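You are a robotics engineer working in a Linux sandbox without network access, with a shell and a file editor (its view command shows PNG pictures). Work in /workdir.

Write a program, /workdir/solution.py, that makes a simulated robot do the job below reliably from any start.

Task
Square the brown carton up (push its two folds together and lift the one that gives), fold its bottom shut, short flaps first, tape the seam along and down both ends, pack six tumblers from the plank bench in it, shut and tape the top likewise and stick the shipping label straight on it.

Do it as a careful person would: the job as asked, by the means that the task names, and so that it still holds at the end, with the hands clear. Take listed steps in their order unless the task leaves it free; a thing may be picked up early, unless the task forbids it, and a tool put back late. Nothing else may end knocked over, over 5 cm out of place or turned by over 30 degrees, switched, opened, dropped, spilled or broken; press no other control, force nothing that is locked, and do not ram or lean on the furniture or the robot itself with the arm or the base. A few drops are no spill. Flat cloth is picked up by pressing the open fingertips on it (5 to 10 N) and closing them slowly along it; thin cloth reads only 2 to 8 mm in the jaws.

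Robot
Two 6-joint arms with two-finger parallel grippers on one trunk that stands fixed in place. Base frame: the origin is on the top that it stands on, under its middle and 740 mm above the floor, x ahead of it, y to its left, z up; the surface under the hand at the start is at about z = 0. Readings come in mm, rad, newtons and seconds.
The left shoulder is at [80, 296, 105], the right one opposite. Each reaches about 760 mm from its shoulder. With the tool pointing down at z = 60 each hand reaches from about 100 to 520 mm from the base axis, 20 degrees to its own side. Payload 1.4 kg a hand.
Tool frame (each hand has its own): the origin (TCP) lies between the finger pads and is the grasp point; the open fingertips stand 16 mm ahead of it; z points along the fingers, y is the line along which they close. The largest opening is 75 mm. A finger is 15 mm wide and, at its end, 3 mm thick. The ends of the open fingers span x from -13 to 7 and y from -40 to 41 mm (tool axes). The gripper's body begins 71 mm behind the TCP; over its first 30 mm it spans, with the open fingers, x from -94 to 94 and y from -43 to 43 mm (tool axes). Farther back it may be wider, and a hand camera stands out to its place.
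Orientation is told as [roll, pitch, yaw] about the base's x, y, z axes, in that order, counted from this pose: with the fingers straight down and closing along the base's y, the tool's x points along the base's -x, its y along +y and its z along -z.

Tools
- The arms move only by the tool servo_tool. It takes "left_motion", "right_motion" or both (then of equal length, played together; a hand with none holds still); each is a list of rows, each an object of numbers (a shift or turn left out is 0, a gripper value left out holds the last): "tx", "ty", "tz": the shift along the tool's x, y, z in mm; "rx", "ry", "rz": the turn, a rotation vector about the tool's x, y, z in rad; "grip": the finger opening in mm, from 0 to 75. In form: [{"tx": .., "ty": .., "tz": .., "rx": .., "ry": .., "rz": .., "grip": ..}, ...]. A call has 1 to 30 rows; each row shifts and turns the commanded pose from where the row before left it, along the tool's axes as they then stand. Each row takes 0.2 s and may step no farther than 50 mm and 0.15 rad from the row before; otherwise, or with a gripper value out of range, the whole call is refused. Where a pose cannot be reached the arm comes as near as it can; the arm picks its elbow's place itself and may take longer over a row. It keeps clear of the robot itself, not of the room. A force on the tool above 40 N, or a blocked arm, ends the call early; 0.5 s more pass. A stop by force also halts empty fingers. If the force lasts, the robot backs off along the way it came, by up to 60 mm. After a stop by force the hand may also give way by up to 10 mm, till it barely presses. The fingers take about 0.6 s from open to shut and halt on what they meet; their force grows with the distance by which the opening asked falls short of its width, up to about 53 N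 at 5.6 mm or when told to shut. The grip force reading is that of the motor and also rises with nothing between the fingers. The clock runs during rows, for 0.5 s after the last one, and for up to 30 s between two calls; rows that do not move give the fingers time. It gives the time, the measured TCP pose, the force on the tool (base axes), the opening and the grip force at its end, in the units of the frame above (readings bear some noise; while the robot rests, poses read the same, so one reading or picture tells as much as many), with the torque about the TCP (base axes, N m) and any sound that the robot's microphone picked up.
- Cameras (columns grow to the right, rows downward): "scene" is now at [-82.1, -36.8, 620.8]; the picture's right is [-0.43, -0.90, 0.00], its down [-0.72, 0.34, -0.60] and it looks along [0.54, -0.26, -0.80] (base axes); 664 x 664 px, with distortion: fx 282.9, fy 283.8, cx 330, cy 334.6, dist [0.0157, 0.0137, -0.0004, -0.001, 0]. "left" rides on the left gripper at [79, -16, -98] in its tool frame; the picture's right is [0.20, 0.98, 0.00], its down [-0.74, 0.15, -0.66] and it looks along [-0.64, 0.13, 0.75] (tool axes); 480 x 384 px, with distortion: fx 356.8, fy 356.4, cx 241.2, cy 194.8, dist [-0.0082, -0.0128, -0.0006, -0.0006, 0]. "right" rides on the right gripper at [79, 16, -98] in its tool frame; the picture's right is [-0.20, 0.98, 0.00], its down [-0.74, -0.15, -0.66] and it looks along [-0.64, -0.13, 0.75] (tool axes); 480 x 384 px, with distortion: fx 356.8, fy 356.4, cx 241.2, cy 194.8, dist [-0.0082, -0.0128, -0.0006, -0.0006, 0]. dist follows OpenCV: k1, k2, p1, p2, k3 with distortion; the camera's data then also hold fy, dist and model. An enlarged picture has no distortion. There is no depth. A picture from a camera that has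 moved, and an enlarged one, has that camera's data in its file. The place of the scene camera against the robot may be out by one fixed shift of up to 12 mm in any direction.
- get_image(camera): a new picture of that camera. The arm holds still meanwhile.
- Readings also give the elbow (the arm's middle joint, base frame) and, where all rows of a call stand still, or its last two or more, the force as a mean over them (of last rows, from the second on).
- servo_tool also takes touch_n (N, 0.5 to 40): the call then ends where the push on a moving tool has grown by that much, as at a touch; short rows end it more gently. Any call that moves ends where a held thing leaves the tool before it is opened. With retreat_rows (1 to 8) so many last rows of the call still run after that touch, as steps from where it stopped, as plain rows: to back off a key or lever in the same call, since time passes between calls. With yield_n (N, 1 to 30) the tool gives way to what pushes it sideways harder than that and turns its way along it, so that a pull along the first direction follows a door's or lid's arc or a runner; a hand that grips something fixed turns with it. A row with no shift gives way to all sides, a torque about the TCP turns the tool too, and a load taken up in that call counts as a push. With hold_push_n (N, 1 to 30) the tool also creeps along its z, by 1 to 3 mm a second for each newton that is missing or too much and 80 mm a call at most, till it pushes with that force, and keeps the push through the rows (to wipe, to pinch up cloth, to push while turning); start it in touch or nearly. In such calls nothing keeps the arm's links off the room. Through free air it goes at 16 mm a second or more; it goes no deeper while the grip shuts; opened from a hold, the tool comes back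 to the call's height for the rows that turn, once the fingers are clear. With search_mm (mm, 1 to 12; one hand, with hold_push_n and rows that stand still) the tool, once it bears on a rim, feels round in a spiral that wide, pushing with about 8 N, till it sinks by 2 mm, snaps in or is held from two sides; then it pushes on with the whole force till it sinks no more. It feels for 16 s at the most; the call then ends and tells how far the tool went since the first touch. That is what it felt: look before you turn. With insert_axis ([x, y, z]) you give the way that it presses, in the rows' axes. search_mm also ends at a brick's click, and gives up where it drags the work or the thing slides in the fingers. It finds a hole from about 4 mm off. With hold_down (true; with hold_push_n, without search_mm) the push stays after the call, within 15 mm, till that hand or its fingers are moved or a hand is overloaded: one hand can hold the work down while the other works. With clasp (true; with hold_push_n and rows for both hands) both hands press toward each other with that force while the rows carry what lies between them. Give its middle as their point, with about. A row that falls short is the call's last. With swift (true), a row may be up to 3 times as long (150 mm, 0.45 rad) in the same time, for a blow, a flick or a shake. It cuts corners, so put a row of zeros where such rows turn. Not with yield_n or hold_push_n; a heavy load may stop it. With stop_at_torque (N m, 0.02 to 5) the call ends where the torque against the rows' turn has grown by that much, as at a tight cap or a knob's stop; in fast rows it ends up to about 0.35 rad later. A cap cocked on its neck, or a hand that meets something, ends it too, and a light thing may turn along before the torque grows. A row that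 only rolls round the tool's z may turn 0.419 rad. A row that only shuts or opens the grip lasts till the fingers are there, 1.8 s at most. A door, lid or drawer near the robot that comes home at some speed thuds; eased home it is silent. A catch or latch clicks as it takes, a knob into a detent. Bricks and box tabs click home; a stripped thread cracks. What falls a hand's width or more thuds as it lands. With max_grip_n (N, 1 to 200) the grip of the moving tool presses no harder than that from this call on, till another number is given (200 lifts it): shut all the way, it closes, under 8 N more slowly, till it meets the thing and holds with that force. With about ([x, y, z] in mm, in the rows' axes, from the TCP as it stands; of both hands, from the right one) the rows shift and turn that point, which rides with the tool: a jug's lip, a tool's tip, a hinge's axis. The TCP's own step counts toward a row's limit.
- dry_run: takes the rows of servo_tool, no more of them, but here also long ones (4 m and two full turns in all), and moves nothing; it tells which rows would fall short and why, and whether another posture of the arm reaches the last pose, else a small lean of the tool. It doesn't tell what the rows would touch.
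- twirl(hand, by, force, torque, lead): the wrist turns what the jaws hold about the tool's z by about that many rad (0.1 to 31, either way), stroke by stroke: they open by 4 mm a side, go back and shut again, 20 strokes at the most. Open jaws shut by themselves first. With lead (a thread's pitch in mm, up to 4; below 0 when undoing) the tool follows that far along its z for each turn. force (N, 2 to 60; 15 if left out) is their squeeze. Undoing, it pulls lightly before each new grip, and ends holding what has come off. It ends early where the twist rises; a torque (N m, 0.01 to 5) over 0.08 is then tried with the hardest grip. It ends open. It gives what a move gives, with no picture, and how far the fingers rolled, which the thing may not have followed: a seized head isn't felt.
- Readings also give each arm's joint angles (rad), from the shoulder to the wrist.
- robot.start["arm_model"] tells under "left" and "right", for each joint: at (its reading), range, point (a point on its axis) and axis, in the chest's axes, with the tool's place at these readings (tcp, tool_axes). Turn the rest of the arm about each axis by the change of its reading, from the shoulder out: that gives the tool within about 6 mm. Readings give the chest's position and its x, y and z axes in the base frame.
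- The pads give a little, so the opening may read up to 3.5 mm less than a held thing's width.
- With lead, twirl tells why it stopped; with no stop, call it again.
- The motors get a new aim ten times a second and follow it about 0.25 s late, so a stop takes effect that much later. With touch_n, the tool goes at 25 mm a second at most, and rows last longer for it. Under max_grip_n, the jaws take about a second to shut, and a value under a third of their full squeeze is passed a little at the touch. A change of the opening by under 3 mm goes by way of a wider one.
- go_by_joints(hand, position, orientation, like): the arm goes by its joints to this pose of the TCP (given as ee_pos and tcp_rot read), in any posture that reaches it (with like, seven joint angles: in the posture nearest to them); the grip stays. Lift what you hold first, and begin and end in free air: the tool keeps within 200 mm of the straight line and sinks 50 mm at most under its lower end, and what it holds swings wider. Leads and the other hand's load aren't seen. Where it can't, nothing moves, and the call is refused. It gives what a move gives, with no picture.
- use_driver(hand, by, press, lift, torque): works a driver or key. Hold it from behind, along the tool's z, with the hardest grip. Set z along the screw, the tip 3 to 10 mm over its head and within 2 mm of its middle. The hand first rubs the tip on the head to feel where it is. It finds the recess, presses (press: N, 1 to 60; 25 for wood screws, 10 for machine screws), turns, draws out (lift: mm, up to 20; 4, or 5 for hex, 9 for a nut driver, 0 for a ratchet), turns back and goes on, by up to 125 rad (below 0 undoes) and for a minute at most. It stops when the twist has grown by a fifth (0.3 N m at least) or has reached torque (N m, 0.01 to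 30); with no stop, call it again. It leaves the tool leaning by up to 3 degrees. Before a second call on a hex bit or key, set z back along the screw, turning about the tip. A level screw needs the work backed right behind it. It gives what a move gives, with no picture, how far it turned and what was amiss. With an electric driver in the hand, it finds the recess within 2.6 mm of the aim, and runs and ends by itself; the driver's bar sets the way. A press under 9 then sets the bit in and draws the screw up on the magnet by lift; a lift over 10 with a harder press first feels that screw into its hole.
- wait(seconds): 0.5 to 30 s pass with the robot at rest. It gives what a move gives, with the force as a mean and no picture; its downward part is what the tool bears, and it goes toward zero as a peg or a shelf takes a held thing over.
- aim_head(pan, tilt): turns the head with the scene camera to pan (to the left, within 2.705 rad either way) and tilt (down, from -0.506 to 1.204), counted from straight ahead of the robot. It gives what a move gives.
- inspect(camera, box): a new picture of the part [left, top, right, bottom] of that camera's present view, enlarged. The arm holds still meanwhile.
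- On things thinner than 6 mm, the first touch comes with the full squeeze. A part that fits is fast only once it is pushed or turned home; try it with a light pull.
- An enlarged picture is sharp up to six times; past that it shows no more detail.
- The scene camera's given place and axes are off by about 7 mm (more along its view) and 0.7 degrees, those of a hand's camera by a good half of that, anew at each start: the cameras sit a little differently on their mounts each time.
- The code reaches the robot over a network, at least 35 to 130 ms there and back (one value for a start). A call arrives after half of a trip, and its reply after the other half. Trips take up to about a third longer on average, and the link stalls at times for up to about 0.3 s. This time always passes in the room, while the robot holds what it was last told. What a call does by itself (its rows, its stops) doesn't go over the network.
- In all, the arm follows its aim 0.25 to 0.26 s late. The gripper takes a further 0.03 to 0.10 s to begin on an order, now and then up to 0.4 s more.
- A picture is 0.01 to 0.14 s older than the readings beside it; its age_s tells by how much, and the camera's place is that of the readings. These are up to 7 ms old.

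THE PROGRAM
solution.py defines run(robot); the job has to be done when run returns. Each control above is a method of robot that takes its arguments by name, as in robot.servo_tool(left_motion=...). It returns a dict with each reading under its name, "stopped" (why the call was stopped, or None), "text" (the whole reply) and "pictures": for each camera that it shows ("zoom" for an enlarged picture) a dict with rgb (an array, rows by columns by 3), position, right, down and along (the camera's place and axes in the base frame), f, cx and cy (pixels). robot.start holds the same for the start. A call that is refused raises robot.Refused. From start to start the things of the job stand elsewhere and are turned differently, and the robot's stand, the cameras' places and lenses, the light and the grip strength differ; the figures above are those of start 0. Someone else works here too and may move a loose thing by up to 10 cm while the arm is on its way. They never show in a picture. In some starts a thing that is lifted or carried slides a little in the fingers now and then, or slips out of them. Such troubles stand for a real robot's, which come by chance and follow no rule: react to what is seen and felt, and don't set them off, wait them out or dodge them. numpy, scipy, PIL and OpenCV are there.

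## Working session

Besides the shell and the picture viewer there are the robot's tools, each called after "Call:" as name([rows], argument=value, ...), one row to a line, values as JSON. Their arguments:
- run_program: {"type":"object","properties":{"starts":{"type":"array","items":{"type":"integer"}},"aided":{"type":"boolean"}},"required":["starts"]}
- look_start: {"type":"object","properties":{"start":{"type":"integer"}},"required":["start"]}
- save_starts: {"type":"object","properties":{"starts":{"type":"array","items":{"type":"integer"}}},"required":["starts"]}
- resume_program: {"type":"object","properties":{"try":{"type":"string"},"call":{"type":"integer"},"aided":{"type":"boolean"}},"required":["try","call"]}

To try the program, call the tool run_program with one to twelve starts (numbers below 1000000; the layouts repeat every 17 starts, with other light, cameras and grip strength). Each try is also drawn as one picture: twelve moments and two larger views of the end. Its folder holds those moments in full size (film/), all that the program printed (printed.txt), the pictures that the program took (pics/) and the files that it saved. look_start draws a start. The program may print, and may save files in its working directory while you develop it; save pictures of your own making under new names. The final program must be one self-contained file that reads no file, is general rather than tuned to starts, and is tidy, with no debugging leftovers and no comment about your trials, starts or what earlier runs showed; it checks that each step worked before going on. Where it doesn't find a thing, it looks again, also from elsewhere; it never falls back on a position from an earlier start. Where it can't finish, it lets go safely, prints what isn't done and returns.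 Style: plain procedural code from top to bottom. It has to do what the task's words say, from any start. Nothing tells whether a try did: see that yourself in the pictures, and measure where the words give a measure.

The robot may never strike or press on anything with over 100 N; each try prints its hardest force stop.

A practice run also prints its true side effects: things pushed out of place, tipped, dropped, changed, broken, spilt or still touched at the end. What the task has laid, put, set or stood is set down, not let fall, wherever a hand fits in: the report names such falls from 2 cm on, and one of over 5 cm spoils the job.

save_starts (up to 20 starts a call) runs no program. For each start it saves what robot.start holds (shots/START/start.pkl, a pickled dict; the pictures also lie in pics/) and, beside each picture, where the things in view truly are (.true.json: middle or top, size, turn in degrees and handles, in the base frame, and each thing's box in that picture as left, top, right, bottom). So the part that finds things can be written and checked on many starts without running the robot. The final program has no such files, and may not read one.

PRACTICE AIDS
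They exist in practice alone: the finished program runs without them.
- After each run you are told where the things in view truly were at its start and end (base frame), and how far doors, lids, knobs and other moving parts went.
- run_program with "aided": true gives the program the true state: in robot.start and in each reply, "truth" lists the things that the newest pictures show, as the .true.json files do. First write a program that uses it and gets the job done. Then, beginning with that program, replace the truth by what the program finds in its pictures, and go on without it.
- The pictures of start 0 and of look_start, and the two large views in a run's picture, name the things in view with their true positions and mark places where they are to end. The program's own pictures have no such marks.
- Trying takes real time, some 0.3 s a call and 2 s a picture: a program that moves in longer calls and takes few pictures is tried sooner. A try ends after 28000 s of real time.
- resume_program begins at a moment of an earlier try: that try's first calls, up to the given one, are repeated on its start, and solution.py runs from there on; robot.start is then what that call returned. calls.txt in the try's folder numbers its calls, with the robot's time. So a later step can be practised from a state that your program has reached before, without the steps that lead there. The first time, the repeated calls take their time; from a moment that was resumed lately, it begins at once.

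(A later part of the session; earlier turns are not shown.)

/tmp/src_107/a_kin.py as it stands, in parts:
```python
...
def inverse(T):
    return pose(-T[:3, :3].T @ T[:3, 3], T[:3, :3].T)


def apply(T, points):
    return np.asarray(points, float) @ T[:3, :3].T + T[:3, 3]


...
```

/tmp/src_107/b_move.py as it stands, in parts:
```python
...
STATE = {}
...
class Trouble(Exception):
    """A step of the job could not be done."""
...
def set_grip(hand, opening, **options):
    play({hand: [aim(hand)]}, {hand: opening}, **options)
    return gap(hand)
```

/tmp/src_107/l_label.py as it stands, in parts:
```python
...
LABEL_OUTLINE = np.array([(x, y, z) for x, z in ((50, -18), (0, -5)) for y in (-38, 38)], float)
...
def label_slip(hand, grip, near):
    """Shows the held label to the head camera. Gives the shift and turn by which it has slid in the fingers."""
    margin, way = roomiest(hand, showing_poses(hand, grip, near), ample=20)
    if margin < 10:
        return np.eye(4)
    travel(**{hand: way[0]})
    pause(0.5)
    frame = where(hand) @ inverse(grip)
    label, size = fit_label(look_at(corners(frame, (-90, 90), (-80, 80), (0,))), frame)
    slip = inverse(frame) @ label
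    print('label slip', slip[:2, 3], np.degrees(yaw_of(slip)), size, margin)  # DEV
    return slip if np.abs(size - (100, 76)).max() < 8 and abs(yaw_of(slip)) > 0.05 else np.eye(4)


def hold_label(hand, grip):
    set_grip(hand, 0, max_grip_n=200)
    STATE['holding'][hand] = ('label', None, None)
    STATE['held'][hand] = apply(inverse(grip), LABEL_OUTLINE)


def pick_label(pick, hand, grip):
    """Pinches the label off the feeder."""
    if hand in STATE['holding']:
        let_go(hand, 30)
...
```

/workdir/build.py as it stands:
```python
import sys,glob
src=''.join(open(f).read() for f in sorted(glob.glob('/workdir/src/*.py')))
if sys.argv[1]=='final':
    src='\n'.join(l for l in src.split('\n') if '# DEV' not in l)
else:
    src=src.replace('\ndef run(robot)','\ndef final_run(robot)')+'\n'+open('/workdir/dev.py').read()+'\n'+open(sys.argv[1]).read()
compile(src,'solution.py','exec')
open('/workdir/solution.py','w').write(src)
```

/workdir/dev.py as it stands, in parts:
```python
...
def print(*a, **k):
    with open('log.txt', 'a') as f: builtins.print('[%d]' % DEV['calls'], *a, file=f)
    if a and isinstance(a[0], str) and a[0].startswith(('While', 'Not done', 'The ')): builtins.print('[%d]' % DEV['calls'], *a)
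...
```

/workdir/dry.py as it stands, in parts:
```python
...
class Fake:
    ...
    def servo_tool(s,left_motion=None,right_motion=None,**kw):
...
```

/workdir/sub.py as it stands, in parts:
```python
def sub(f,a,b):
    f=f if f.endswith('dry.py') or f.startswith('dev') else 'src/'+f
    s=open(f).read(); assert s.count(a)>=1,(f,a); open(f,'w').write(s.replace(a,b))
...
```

View /workdir/runs/107_start193/film.png

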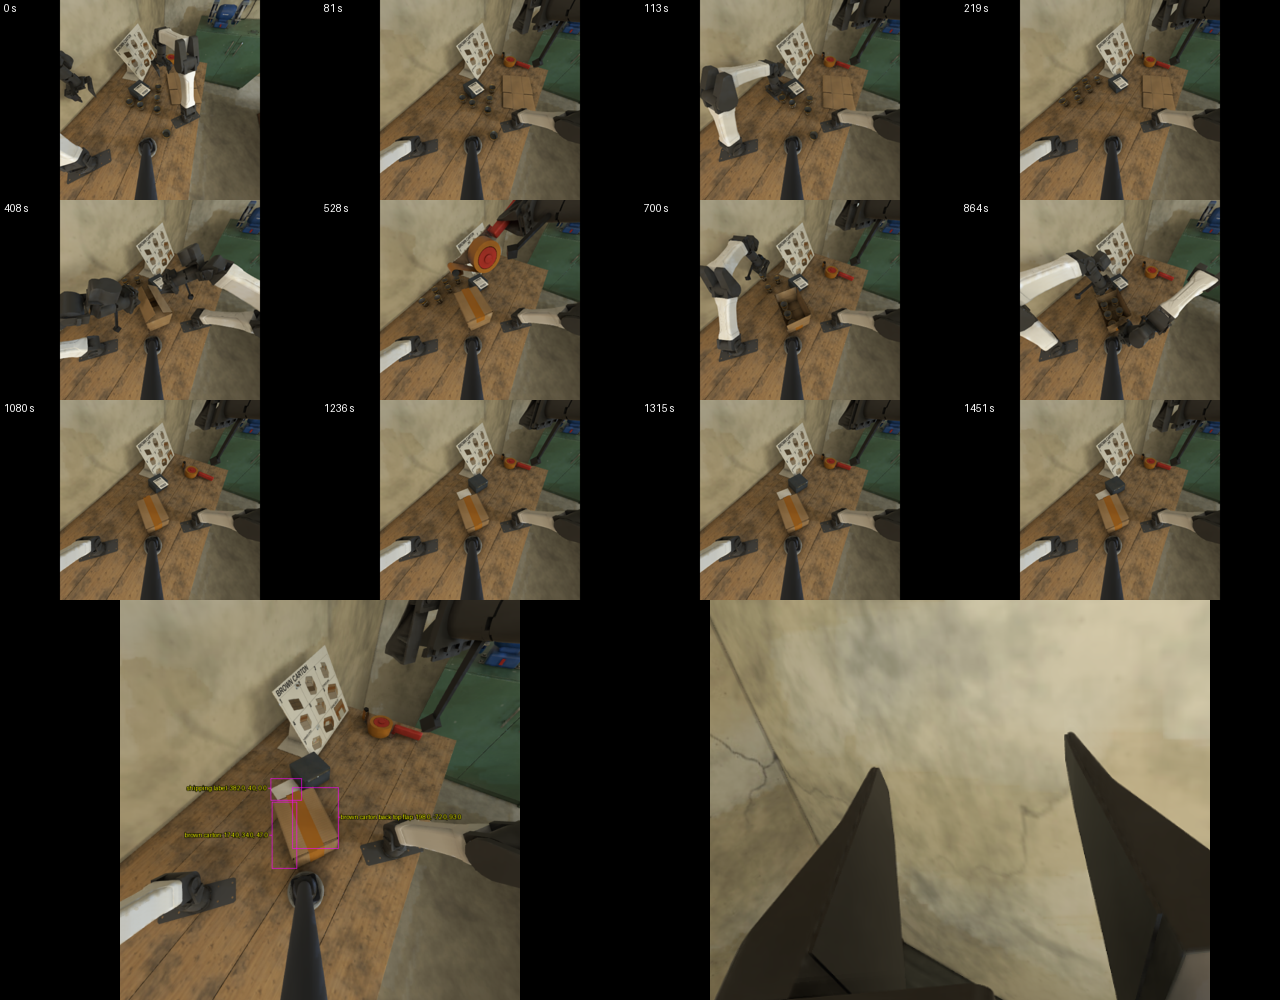

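```bash
cd /workdir && awk '$1>=560 && $1<=642' runs/107_start193/calls.txt | tr '\n' ';'; echo; ls runs/107_start193/pics | grep png | awk -F_ '$1>=540 && $1<=640' | tr '\n' ' '; cat psheet.py; cat src/b_move.py
```

```text
560 1095.5 s servo_tool;561 1095.6 s get_image;562 1096.4 s inspect;563 1096.6 s get_image;564 1097.2 s inspect;565 1101.4 s servo_tool;566 1101.5 s inspect;567 1102.9 s servo_tool;568 1104.3 s servo_tool;569 1105.2 s servo_tool;570 1106.2 s servo_tool;571 1107.2 s servo_tool;572 1108.0 s go_by_joints;573 1109.0 s servo_tool;574 1110.4 s servo_tool;575 1111.2 s go_by_joints;576 1115.0 s servo_tool;577 1115.1 s inspect;578 1115.6 s inspect;579 1116.0 s get_image;580 1116.6 s inspect;581 1116.9 s inspect;582 1118.0 s servo_tool;583 1123.0 s servo_tool;584 1124.0 s wait;585 1124.1 s inspect;586 1128.8 s servo_tool;587 1130.7 s servo_tool;588 1131.9 s servo_tool;589 1133.1 s servo_tool;590 1134.5 s servo_tool;591 1136.1 s servo_tool;592 1136.9 s servo_tool;593 1140.2 s servo_tool;594 1141.5 s servo_tool;595 1143.5 s servo_tool;596 1144.5 s servo_tool;597 1146.9 s servo_tool;598 1148.3 s servo_tool;599 1152.2 s servo_tool;600 1152.3 s inspect;601 1153.4 s go_by_joints;602 1154.2 s go_by_joints;603 1155.1 s servo_tool;604 1155.2 s inspect;605 1155.6 s inspect;606 1156.0 s get_image;607 1156.7 s inspect;608 1156.9 s inspect;609 1158.1 s servo_tool;610 1163.0 s servo_tool;611 1164.1 s wait;612 1164.2 s inspect;613 1168.9 s servo_tool;614 1170.7 s servo_tool;615 1171.5 s servo_tool;616 1172.7 s servo_tool;617 1173.9 s servo_tool;618 1175.3 s servo_tool;619 1176.1 s servo_tool;620 1177.5 s servo_tool;621 1178.3 s servo_tool;622 1181.5 s servo_tool;623 1182.7 s servo_tool;624 1183.5 s servo_tool;625 1185.6 s servo_tool;626 1186.6 s servo_tool;627 1189.0 s servo_tool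;628 1190.4 s servo_tool;629 1194.0 s servo_tool;630 1194.1 s inspect;631 1195.3 s go_by_joints;632 1196.1 s go_by_joints;633 1196.2 s inspect;634 1196.6 s inspect;635 1197.0 s get_image;636 1197.6 s inspect;637 1197.8 s inspect;638 1199.0 s servo_tool;639 1204.0 s servo_tool;640 1205.1 s wait;641 1205.2 s inspect;642 1209.9 s servo_tool;
550_zoom.png 551_scene.png 552_zoom.png 554_right.png 560_zoom.png 563_zoom.png 566_zoom.png 606_zoom.png 607_scene.png 608_zoom.png 614_scene.png 615_zoom.png 616_scene.png 617_zoom.png 619_zoom.png 630_zoom.png 631_zoom.png 632_scene.png 633_zoom.png 634_zoom.png 638_zoom.png # usage: psheet.py run a,b,c cols size   (pictures of the run's pics folder)
import sys,glob,cv2
from mont import mont
d='/workdir/runs/'+sys.argv[1]; cols=int(sys.argv[3]); sz=int(sys.argv[4]); ims=[]; L=sys.argv[2].split(',')
for n in L:
    im=cv2.imread(glob.glob(f'{d}/pics/{int(n):03d}_*.png')[0]); k=sz/max(im.shape[:2]); ims.append(cv2.resize(im,None,fx=k,fy=k,interpolation=cv2.INTER_AREA if k<1 else cv2.INTER_CUBIC))
mont(ims,'/workdir/v/a.png',cols,labels=L)


# ---------------------------------------------------------------- moving

STATE = {}
STIFFNESS = vec(80, 80, 80, 10.5, 10.5, 10.5)


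class Trouble(Exception):
    """A step of the job could not be done."""


class Blocked(Trouble):
    """A soft arm has trailed its aim so far that the robot has ended the move."""


def begin(robot):
    STATE.update(robot=robot, reading=robot.start, scene_fix=np.eye(4),
                 sag=np.zeros(6), load={h: (0, None) for h in SIDE},
                 offset={h: np.zeros(6) for h in SIDE}, shift={h: np.zeros(3) for h in SIDE},
                 mount={h: np.eye(4) for h in SIDE}, held={h: np.zeros((0, 3)) for h in SIDE},
                 solids={}, astray=set(), tumblers={}, fallen={}, holding={}, packed=[], misses=[])
    STATE['command'] = {h: read_pose(h) for h in SIDE}


def read_pose(hand, reading=None):
    reading = reading or STATE['reading']
    R = Rotation.from_euler('xyz', reading[hand + '_tcp_rot']).as_matrix() @ TOOL_DOWN
    return pose(reading[hand + '_ee_pos'], R)


def joint_error(hand, q):
    return STATE['offset'][hand] + STATE['sag'] * gravity_load(hand, q)


def to_true(hand, T):
    """Where the tool truly is when it reads T."""
    q = ik(hand, T)[0]
    return true_pose(hand, q + joint_error(hand, q))


def true_pose(hand, q):
    return shifted(fk(hand, q), STATE['shift'][hand])


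def true_joints(hand, T):
    return ik(hand, shifted(T, -STATE['shift'][hand]))[0]


def motor_joints(hand, T):
    q = true_joints(hand, T)
    return q - joint_error(hand, q - joint_error(hand, q)) + load_lead(hand, q)


def load_lead(hand, q):
    """How far the motors' aims must lead for the joints to bear what the hand carries."""
    weight, centre = STATE['load'][hand]
    return 1e-3 * weight * jacobian(hand, q, centre)[2] / STIFFNESS if weight else np.zeros(6)


def where(hand):
    return to_true(hand, read_pose(hand))


def aim(hand):
    told = ik(hand, STATE['command'][hand])[0]
    q = told + joint_error(hand, told)
    for _ in range(3):
        read = told - load_lead(hand, q)
        q = read + joint_error(hand, read)
    return true_pose(hand, q)


def jacobian(hand, q, point):
    """How a point of the tool shifts (mm) and how the tool turns for each joint."""
    T = fk(hand, q)
    others = [fk(hand, q + 1e-4 * step) for step in np.eye(6)]
    return np.array([np.r_[apply(U, point) - apply(T, point), turn_vector(U[:3, :3] @ T[:3, :3].T)]
                     for U in others]).T / 1e-4


def joint_range(hand):
    offset = STATE['offset'][hand]
    return Q_LOW + np.maximum(offset, 0) + 0.01, Q_HIGH + np.minimum(offset, 0) - 0.01


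def pushing(hand, T, push, point=TIP):
    """The pose to ask for so that the soft arm, held at T, pushes with that force (N) at a point of the tool."""
    q = true_joints(hand, T)
    q = q + 1e-3 * jacobian(hand, q, point)[:3].T @ np.asarray(push, float) / STIFFNESS
    allowed = np.clip(q, *joint_range(hand))
    return true_pose(hand, allowed if np.abs(allowed - q).max() < 0.1 else q)


def tip_in(frame, hand, point=TIP):
    return apply(inverse(frame) @ where(hand), point)


def gap(hand):
    return STATE['reading'][hand + '_finger_gap']


def reach_margin(hand, T):
    q, margin = ik(hand, shifted(T, -STATE['shift'][hand]))
    q = q - STATE['offset'][hand]
    return min(margin, (q - Q_LOW).min(), (Q_HIGH - q).min())


def within_reach(hand, T):
    """The pose itself, or else the nearest one that the joints allow, rather tilted than shifted."""
    def miss(q):
        U = true_pose(hand, q)
        return np.r_[U[:3, 3] - T[:3, 3], 30 * turn_vector(U[:3, :3] @ T[:3, :3].T)]

    if reach_margin(hand, T) >= 0.005:
        return T
    low, high = joint_range(hand)
    low[2] += FOREARM_BEND + 0.05
    nearest = true_pose(hand, least_squares(miss, np.clip(true_joints(hand, T), low + 1e-3, high - 1e-3), bounds=(low, high)).x)
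    if max(np.divide(apart(nearest, T), (10, 0.25))) > 1:
        raise Trouble('the %s hand cannot reach where it should go' % hand)
    return nearest


def apart(A, B):
    """Distance (mm) and angle (rad) between two poses."""
    cosine = (np.trace(A[:3, :3].T @ B[:3, :3]) - 1) / 2
    return np.linalg.norm(A[:3, 3] - B[:3, 3]), np.arccos(np.clip(cosine, -1, 1))


def between(A, B, share):
    turn = turn_vector(A[:3, :3].T @ B[:3, :3])
    return pose(A[:3, 3] + share * (B[:3, 3] - A[:3, 3]), A[:3, :3] @ turn_matrix(share * turn))


def play(paths, grips=None, **options):
    """Runs the hands through equally long lists of true poses, a row each. Tells whether it ended at a touch."""
    count = len(next(iter(paths.values())))
    for first in range(0, count, 30):
        motions = {}
        for hand, path in paths.items():
            rows = []
            for T in path[first:first + 30]:
                goal = fk(hand, motor_joints(hand, T))
                step = inverse(STATE['command'][hand]) @ goal
                row = dict(zip(('tx', 'ty', 'tz', 'rx', 'ry', 'rz'),
                               map(float, [*step[:3, 3], *turn_vector(step[:3, :3])])))
                if grips and hand in grips:
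                    row['grip'] = float(grips[hand])
                rows.append(row)
                STATE['command'][hand] = goal
            motions[hand + '_motion'] = rows
        reading = STATE['reading'] = STATE['robot'].servo_tool(**motions, **options)
        if 'out of reach' in reading['text'] or reading['stopped']:
            print('   STOP', [l[:150] for l in reading['text'].split('\n') if ('stopped' in l and 'as was asked' not in l) or 'out of reach' in l])  # DEV
            STATE['astray'] |= set(paths)
        if reading['stopped']:
            for hand in paths:
                STATE['command'][hand] = read_pose(hand)
            if 'touch_n' in options:
                return True
            raise (Blocked if 'blocked' in reading['stopped'] else Trouble)('a move ended early: %s' % reading['stopped'])
    return False


def realign(hand):
    """After a move that ended early, gives the arm its aim anew as a whole pose. Needs free air."""
    if hand in STATE['astray']:
        T = STATE['command'][hand]
        angles = Rotation.from_matrix(T[:3, :3] @ TOOL_DOWN).as_euler('xyz')
        try:
            STATE['reading'] = STATE['robot'].go_by_joints(
                hand=hand, position=T[:3, 3].tolist(), orientation=angles.tolist(),
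                like=np.insert(ik(hand, T)[0], 2, 0).tolist())
            STATE['astray'].discard(hand)
        except STATE['robot'].Refused as refusal:
            print('the %s arm keeps its aim: %s' % (hand, refusal))


def move(step=30.0, turn=0.11, grips=None, options=None, unbroken=False, **goals):
    """Straight lines through true poses; lists for two hands are passed point by point together. An unbroken move takes
    longer steps where it wouldn't fit into one call."""
    goals = {h: g if isinstance(g, list) else [g] for h, g in goals.items()}
    legs = max(map(len, goals.values()))
    goals = {h: [aim(h)] + g + g[-1:] * (legs - len(g)) for h, g in goals.items()}
    spans = np.array([[apart(A, B) for A, B in zip(g, g[1:])] for g in goals.values()]).max(0)
    if unbroken:
        step = max(step, spans[:, 0].sum() / (29 - legs))
    counts = np.maximum(1, np.ceil((spans / [step, turn]).max(1) - 1e-6)).astype(int)
    paths = {h: [within_reach(h, between(A, B, (i + 1) / count)) for A, B, count in zip(g, g[1:], counts) for i in range(count)]
             for h, g in goals.items()}
    return play(paths, grips, **(options or {}))


def steer(hand, T, push=(0, 0, 0), lead=(0, 0, 0), within=5.0, rounds=2, axes=(1, 1, 1), step=10.0):
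    """Brings the fingertips to a pose against what resists, aiming beyond it by what they fall short along the axes.
    Gives that lead, to be kept for the next stretch."""
    for _ in range(rounds):
        move(step=step, **{hand: shifted(pushing(hand, T, push), lead)})
        short = (apply(T, TIP) - apply(where(hand), TIP)) * axes
        if np.linalg.norm(short) < within:
            break
        lead = np.clip(lead + short, -25, 25)
    return lead


def feel_down(hand, T, point=TIP):
    """Sets a point of the hand lightly on what it is meant to touch at T, and gives the height there."""
    move(step=5, **{hand: [shifted(T, 10 * Z), pushing(hand, shifted(T, -6 * Z), -3.5 * Z, point)]})
    return apply(where(hand), point)[2]


def pause(seconds):
    STATE['reading'] = STATE['robot'].wait(seconds=seconds)


def lean_on(hand, push, point=TIP):
    """Pushes from where the hand stands; less hard where the arm would count as blocked."""
    T, resting = where(hand), read_pose(hand)
    for share in (1, 0.8, 0.6):
        try:
            return move(step=10, **{hand: pushing(hand, T, share * push, point)})
        except Blocked:
            STATE['command'][hand] = resting
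    raise Trouble('the %s arm is blocked' % hand)


def bear_down(hand, T, push):
    """Presses on what lies under the fingertips at T."""
    try:
        steer(hand, T, -push * Z, rounds=3, within=3, axes=(1, 1, 0))
    except Blocked:
        lean_on(hand, -0.8 * push * Z)


def joint_path(hand, waypoints, step=42.0):
    path = []
    for qa, qb in zip(waypoints, waypoints[1:]):
        probes = [true_pose(hand, qa + (qb - qa) * k / 8) for k in range(9)]
        spans = np.array([apart(A, B) for A, B in zip(probes, probes[1:])])
        count = max(1, int(np.ceil(8 * (spans / [step, step / 320]).max())))
        path += [true_pose(hand, qa + (qb - qa) * (k + 1) / count) for k in range(count)]
    return path


def swing(grips=None, **goals):
    """Moves by the joints to true joint angles."""
    paths = {h: joint_path(h, [true_joints(h, aim(h)), np.asarray(q, float)]) for h, q in goals.items()}
    count = max(map(len, paths.values()))
    return play({h: p + p[-1:] * (count - len(p)) for h, p in paths.items()}, grips)


def set_grip(hand, opening, **options):
    play({hand: [aim(hand)]}, {hand: opening}, **options)
    return gap(hand)
```

```bash
cd /workdir && cp solution.py /tmp/solution_107.py && cat > solution.py <<'E'
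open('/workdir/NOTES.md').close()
def run(robot):
    print(robot.start['text'][:900])
    robot.get_image(camera='right')
    robot.inspect(camera='scene', box=[260, 220, 400, 360])
    r = robot.servo_tool(right_motion=[{'grip': 0.0}], max_grip_n=200)
    print(r['text'][:1200])
    robot.get_image(camera='right')
    robot.inspect(camera='scene', box=[260, 220, 400, 360])
    r = robot.servo_tool(right_motion=[{'grip': 0.0}], max_grip_n=200)
    print(r['text'][:1200])
    robot.get_image(camera='right')
    raise SystemExit('experiment')
E
```

```text
(no output)
```

Call:
resume_program(try="107_start193", call=569, aided=true)

```text
start 193: the program crashed; ended at 1107 s after 7 calls; force stops 0; side effects: order label is still touched; picture: runs/108_start193/film.png
truly, at the start (base frame, mm): tumbler middle [261.0, -50.0, 29.0], turned -55.0 degrees; tumbler middle [19.0, -126.0, 29.0], turned -20.0 degrees; tumbler middle [266.0, -179.0, 29.0], turned -23.0 degrees; tumbler middle [318.0, 9.0, 29.0], turned -47.0 degrees; tumbler middle [354.0, -227.0, 29.0], turned 131.0 degrees; tumbler middle [183.0, -140.0, 29.0], turned -26.0 degrees; shipping label middle [364.0, -103.0, 75.0], turned -65.0 degrees; brown carton back top flap middle [403.0, -379.0, 11.0], turned to 0.0 degrees (shut 90.0, open 0.0); brown carton front top flap middle [273.0, -328.0, 2.0], turned to 0.0 degrees (shut 90.0, open 0.0); brown carton left top flap middle [244.0, -320.0, 8.0], turned to 0.0 degrees (shut 90.0, open 0.0); brown carton back wall middle [374.0, -454.0, 11.0], turned to 178.0 degrees (shut 90.0, open 0.0); label feeder middle [394.0, -89.0, 38.0], turned -65.0 degrees; brown carton left wall middle [215.0, -392.0, 8.0], turned to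 2.0 degrees (shut 90.0, open 0.0); brown carton back bottom flap middle [344.0, -530.0, 11.0], turned to 0.0 degrees (shut 90.0, open 0.0); brown carton front bottom flap middle [214.0, -479.0, 2.0], turned to 0.0 degrees (shut 90.0, open 0.0); brown carton left bottom flap middle [187.0, -465.0, 8.0], turned to 0.0 degrees (shut 90.0, open 0.0)
truly, at the end (base frame, mm): brown carton middle [174.0, 34.0, 47.0], turned 9.0 degrees; shipping label middle [408.0, -146.0, 85.0], turned -64.0 degrees; label feeder middle [436.0, -136.0, 38.0], turned -67.0 degrees; brown carton back wall middle [204.0, -107.0, 47.0], turned to 92.8 degrees (shut 90.0, open 0.0); brown carton right wall middle [289.0, -20.0, 47.0], turned to 87.2 degrees (shut 90.0, open 0.0); brown carton right top flap middle [255.0, -28.0, 89.0], turned to 90.0 degrees (shut 90.0, open 0.0); brown carton back top flap middle [198.0, -72.0, 93.0], turned to 90.1 degrees (shut 90.0, open 0.0); brown carton back bottom flap middle [198.0, -72.0, 2.0], turned to 90.0 degrees (shut 90.0, open 0.0); brown carton front top flap middle [180.0, -2.0, 93.0], turned to 90.3 degrees (shut 90.0, open 0.0); brown carton left top flap middle [123.0, -46.0, 89.0], turned to 90.0 degrees (shut 90.0, open 0.0); brown carton left wall middle [88.0, -53.0, 47.0], turned to 87.2 degrees (shut 90.0, open 0.0); carton leaflet middle [724.0, -201.0, 133.0], turned -40.0 degrees; red tape gun middle [601.0, -530.0, 29.0], turned 44.0 degrees
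truly, parts that move: brown carton back top flap turns from 90 (shut) to 0 (open) degrees: 0 at the start, 0 to 90.3 on the way, 90.1 at the end; brown carton front top flap turns from 90 (shut) to 0 (open) degrees: 0 at the start, -0.6 to 90.3 on the way, 90.3 at the end; brown carton left top flap turns from 90 (shut) to 0 (open) degrees: 0 at the start, -2 to 111.9 on the way, 90 at the end; brown carton back wall turns from 90 (shut) to 0 (open) degrees: 178 at the start, 45 to 178 on the way, 92.8 at the end; brown carton left wall turns from 90 (shut) to 0 (open) degrees: 2 at the start, 2 to 135 on the way, 87.2 at the end; brown carton back bottom flap turns from 90 (shut) to 0 (open) degrees: 0 at the start, 0 to 90.3 on the way, 90 at the end; brown carton front bottom flap turns from 90 (shut) to 0 (open) degrees: 0 at the start, 0 to 90.3 on the way, 90 at the end; brown carton left bottom flap turns from 90 (shut) to 0 (open) degrees: 0 at the start, 0 to 153.2 on the way, 89.7 at the end
ck: 1105.2
left_ee_pos: [274.8, 268.8, 464.0]
left_tcp_rot: [0.056, -1.334, -0.189]
left_force: [0.9, -0.2, -0.8]
left_torque: [0.03, -0.03, -0.04]
left_finger_gap: 9.8
left_grip_force: 0.1
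left_joint angles: [0.183, -0.522, 0.0, 1.192, 1.136, 1.621, -0.002]
left_elbow: [-50.3, 321.3, 336.7]
right_ee_pos: [362.4, -182.3, 88.6]
right_tcp_rot: [-1.173, -0.021, 2.393]
right_force: [-1.5, -0.2, 0.9]
right_torque: [-0.03, 0.02, -0.04]
right_finger_gap: 30.0
right_grip_force: 0.0
right_joint angles: [0.202, -0.449, 0.0, 2.92, -0.421, 0.998, -1.822]
right_elbow: [-31.4, -317.7, 343.6]
right joints allow a turn about the tool's z of: [4.014, -0.175]
chest position: [0.0, -0.0, 105.2]
chest axes: [[1.0, 0.0, 0.0], [0.0, 1.0, 0.0], [0.0, 0.0, 1.0]]
head pan, tilt: [-0.25, 0.998]
clock: 1106.3
left_ee_pos: [274.7, 268.8, 464.0]
left_tcp_rot: [0.056, -1.334, -0.189]
left_force: [0.3, 0.4, 0.3]
left_mean force: [0.21, -0.8, -0.18]
left_torque: [0.0, -0.01, -0.03]
left_finger_gap: 9.8
left_grip_force: 0.0
left_joint angles: [0.183, -0.522, 0.0, 1.192, 1.136, 1.623, -0.002]
left_elbow: [-50.3, 321.3, 336.7]
right_ee_pos: [365.2, -181.9, 96.0]
right_tcp_rot: [-1.192, -0.012, 2.393]
right_force: [-1.6, -0.4, 1.0]
right_mean force: [-2.4, -1.01, 0.21]
right_torque: [0.05, 0.11, -0.01]
right_finger_gap: 0.3
right_grip_force: 60.2
right_joint angles: [0.202, -0.456, 0.0, 2.911, -0.428, 0.997, -1.819]
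right_elbow: [-30.8, -317.0, 342.5]
right joints allow a turn about the tool's z of: [4.014, -0.175]
chest position: [0.0, -0.0, 105.2]
chest axes: [[1.0, 0.0, 0.0], [0.0, 1.0, 0.0], [0.0, 0.0, 1.0]]
head pan, tilt: [-0.25, 0.998]
clock: 1107.3
left_ee_pos: [274.7, 268.8, 464.1]
left_tcp_rot: [0.056, -1.334, -0.189]
left_force: [0.1, 0.2, 0.5]
left_mean force: [0.49, -0.53, -0.49]
left_torque: [0.01, -0.03, 0.01]
left_finger_gap: 9.8
left_grip_force: 0.0
left_joint angles: [0.183, -0.522, 0.0, 1.192, 1.136, 1.623, 0.0]
left_elbow: [-50.3, 321.3, 336.7]
right_ee_pos: [365.2, -181.9, 96.0]
right_tcp_rot: [-1.192, -0.012, 2.393]
right_force: [-1.6, -0.8, 1.4]
right_mean force: [-1.31, -1.3, 0.81]
right_torque: [0.05, -0.01, -0.04]
right_finger_gap: 0.3
right_grip_force: 60.4
right_joint angles: [0.202, -0.456, 0.0, 2.911, -0.428, 0.997, -1.819]
right_elbow: [-30.8, -317.0, 342.5]
right joints allow a turn about the tool's z of: [4.014, -0.175]
chest position: [0.0, -0.0, 105.2]
chest axes: [[1.0, 0.0, 0.0], [0.0, 1.0, 0.0], [0.0, 0.0, 1.0]]
head pan, tilt: [-0.25, 0.998]
experiment
```

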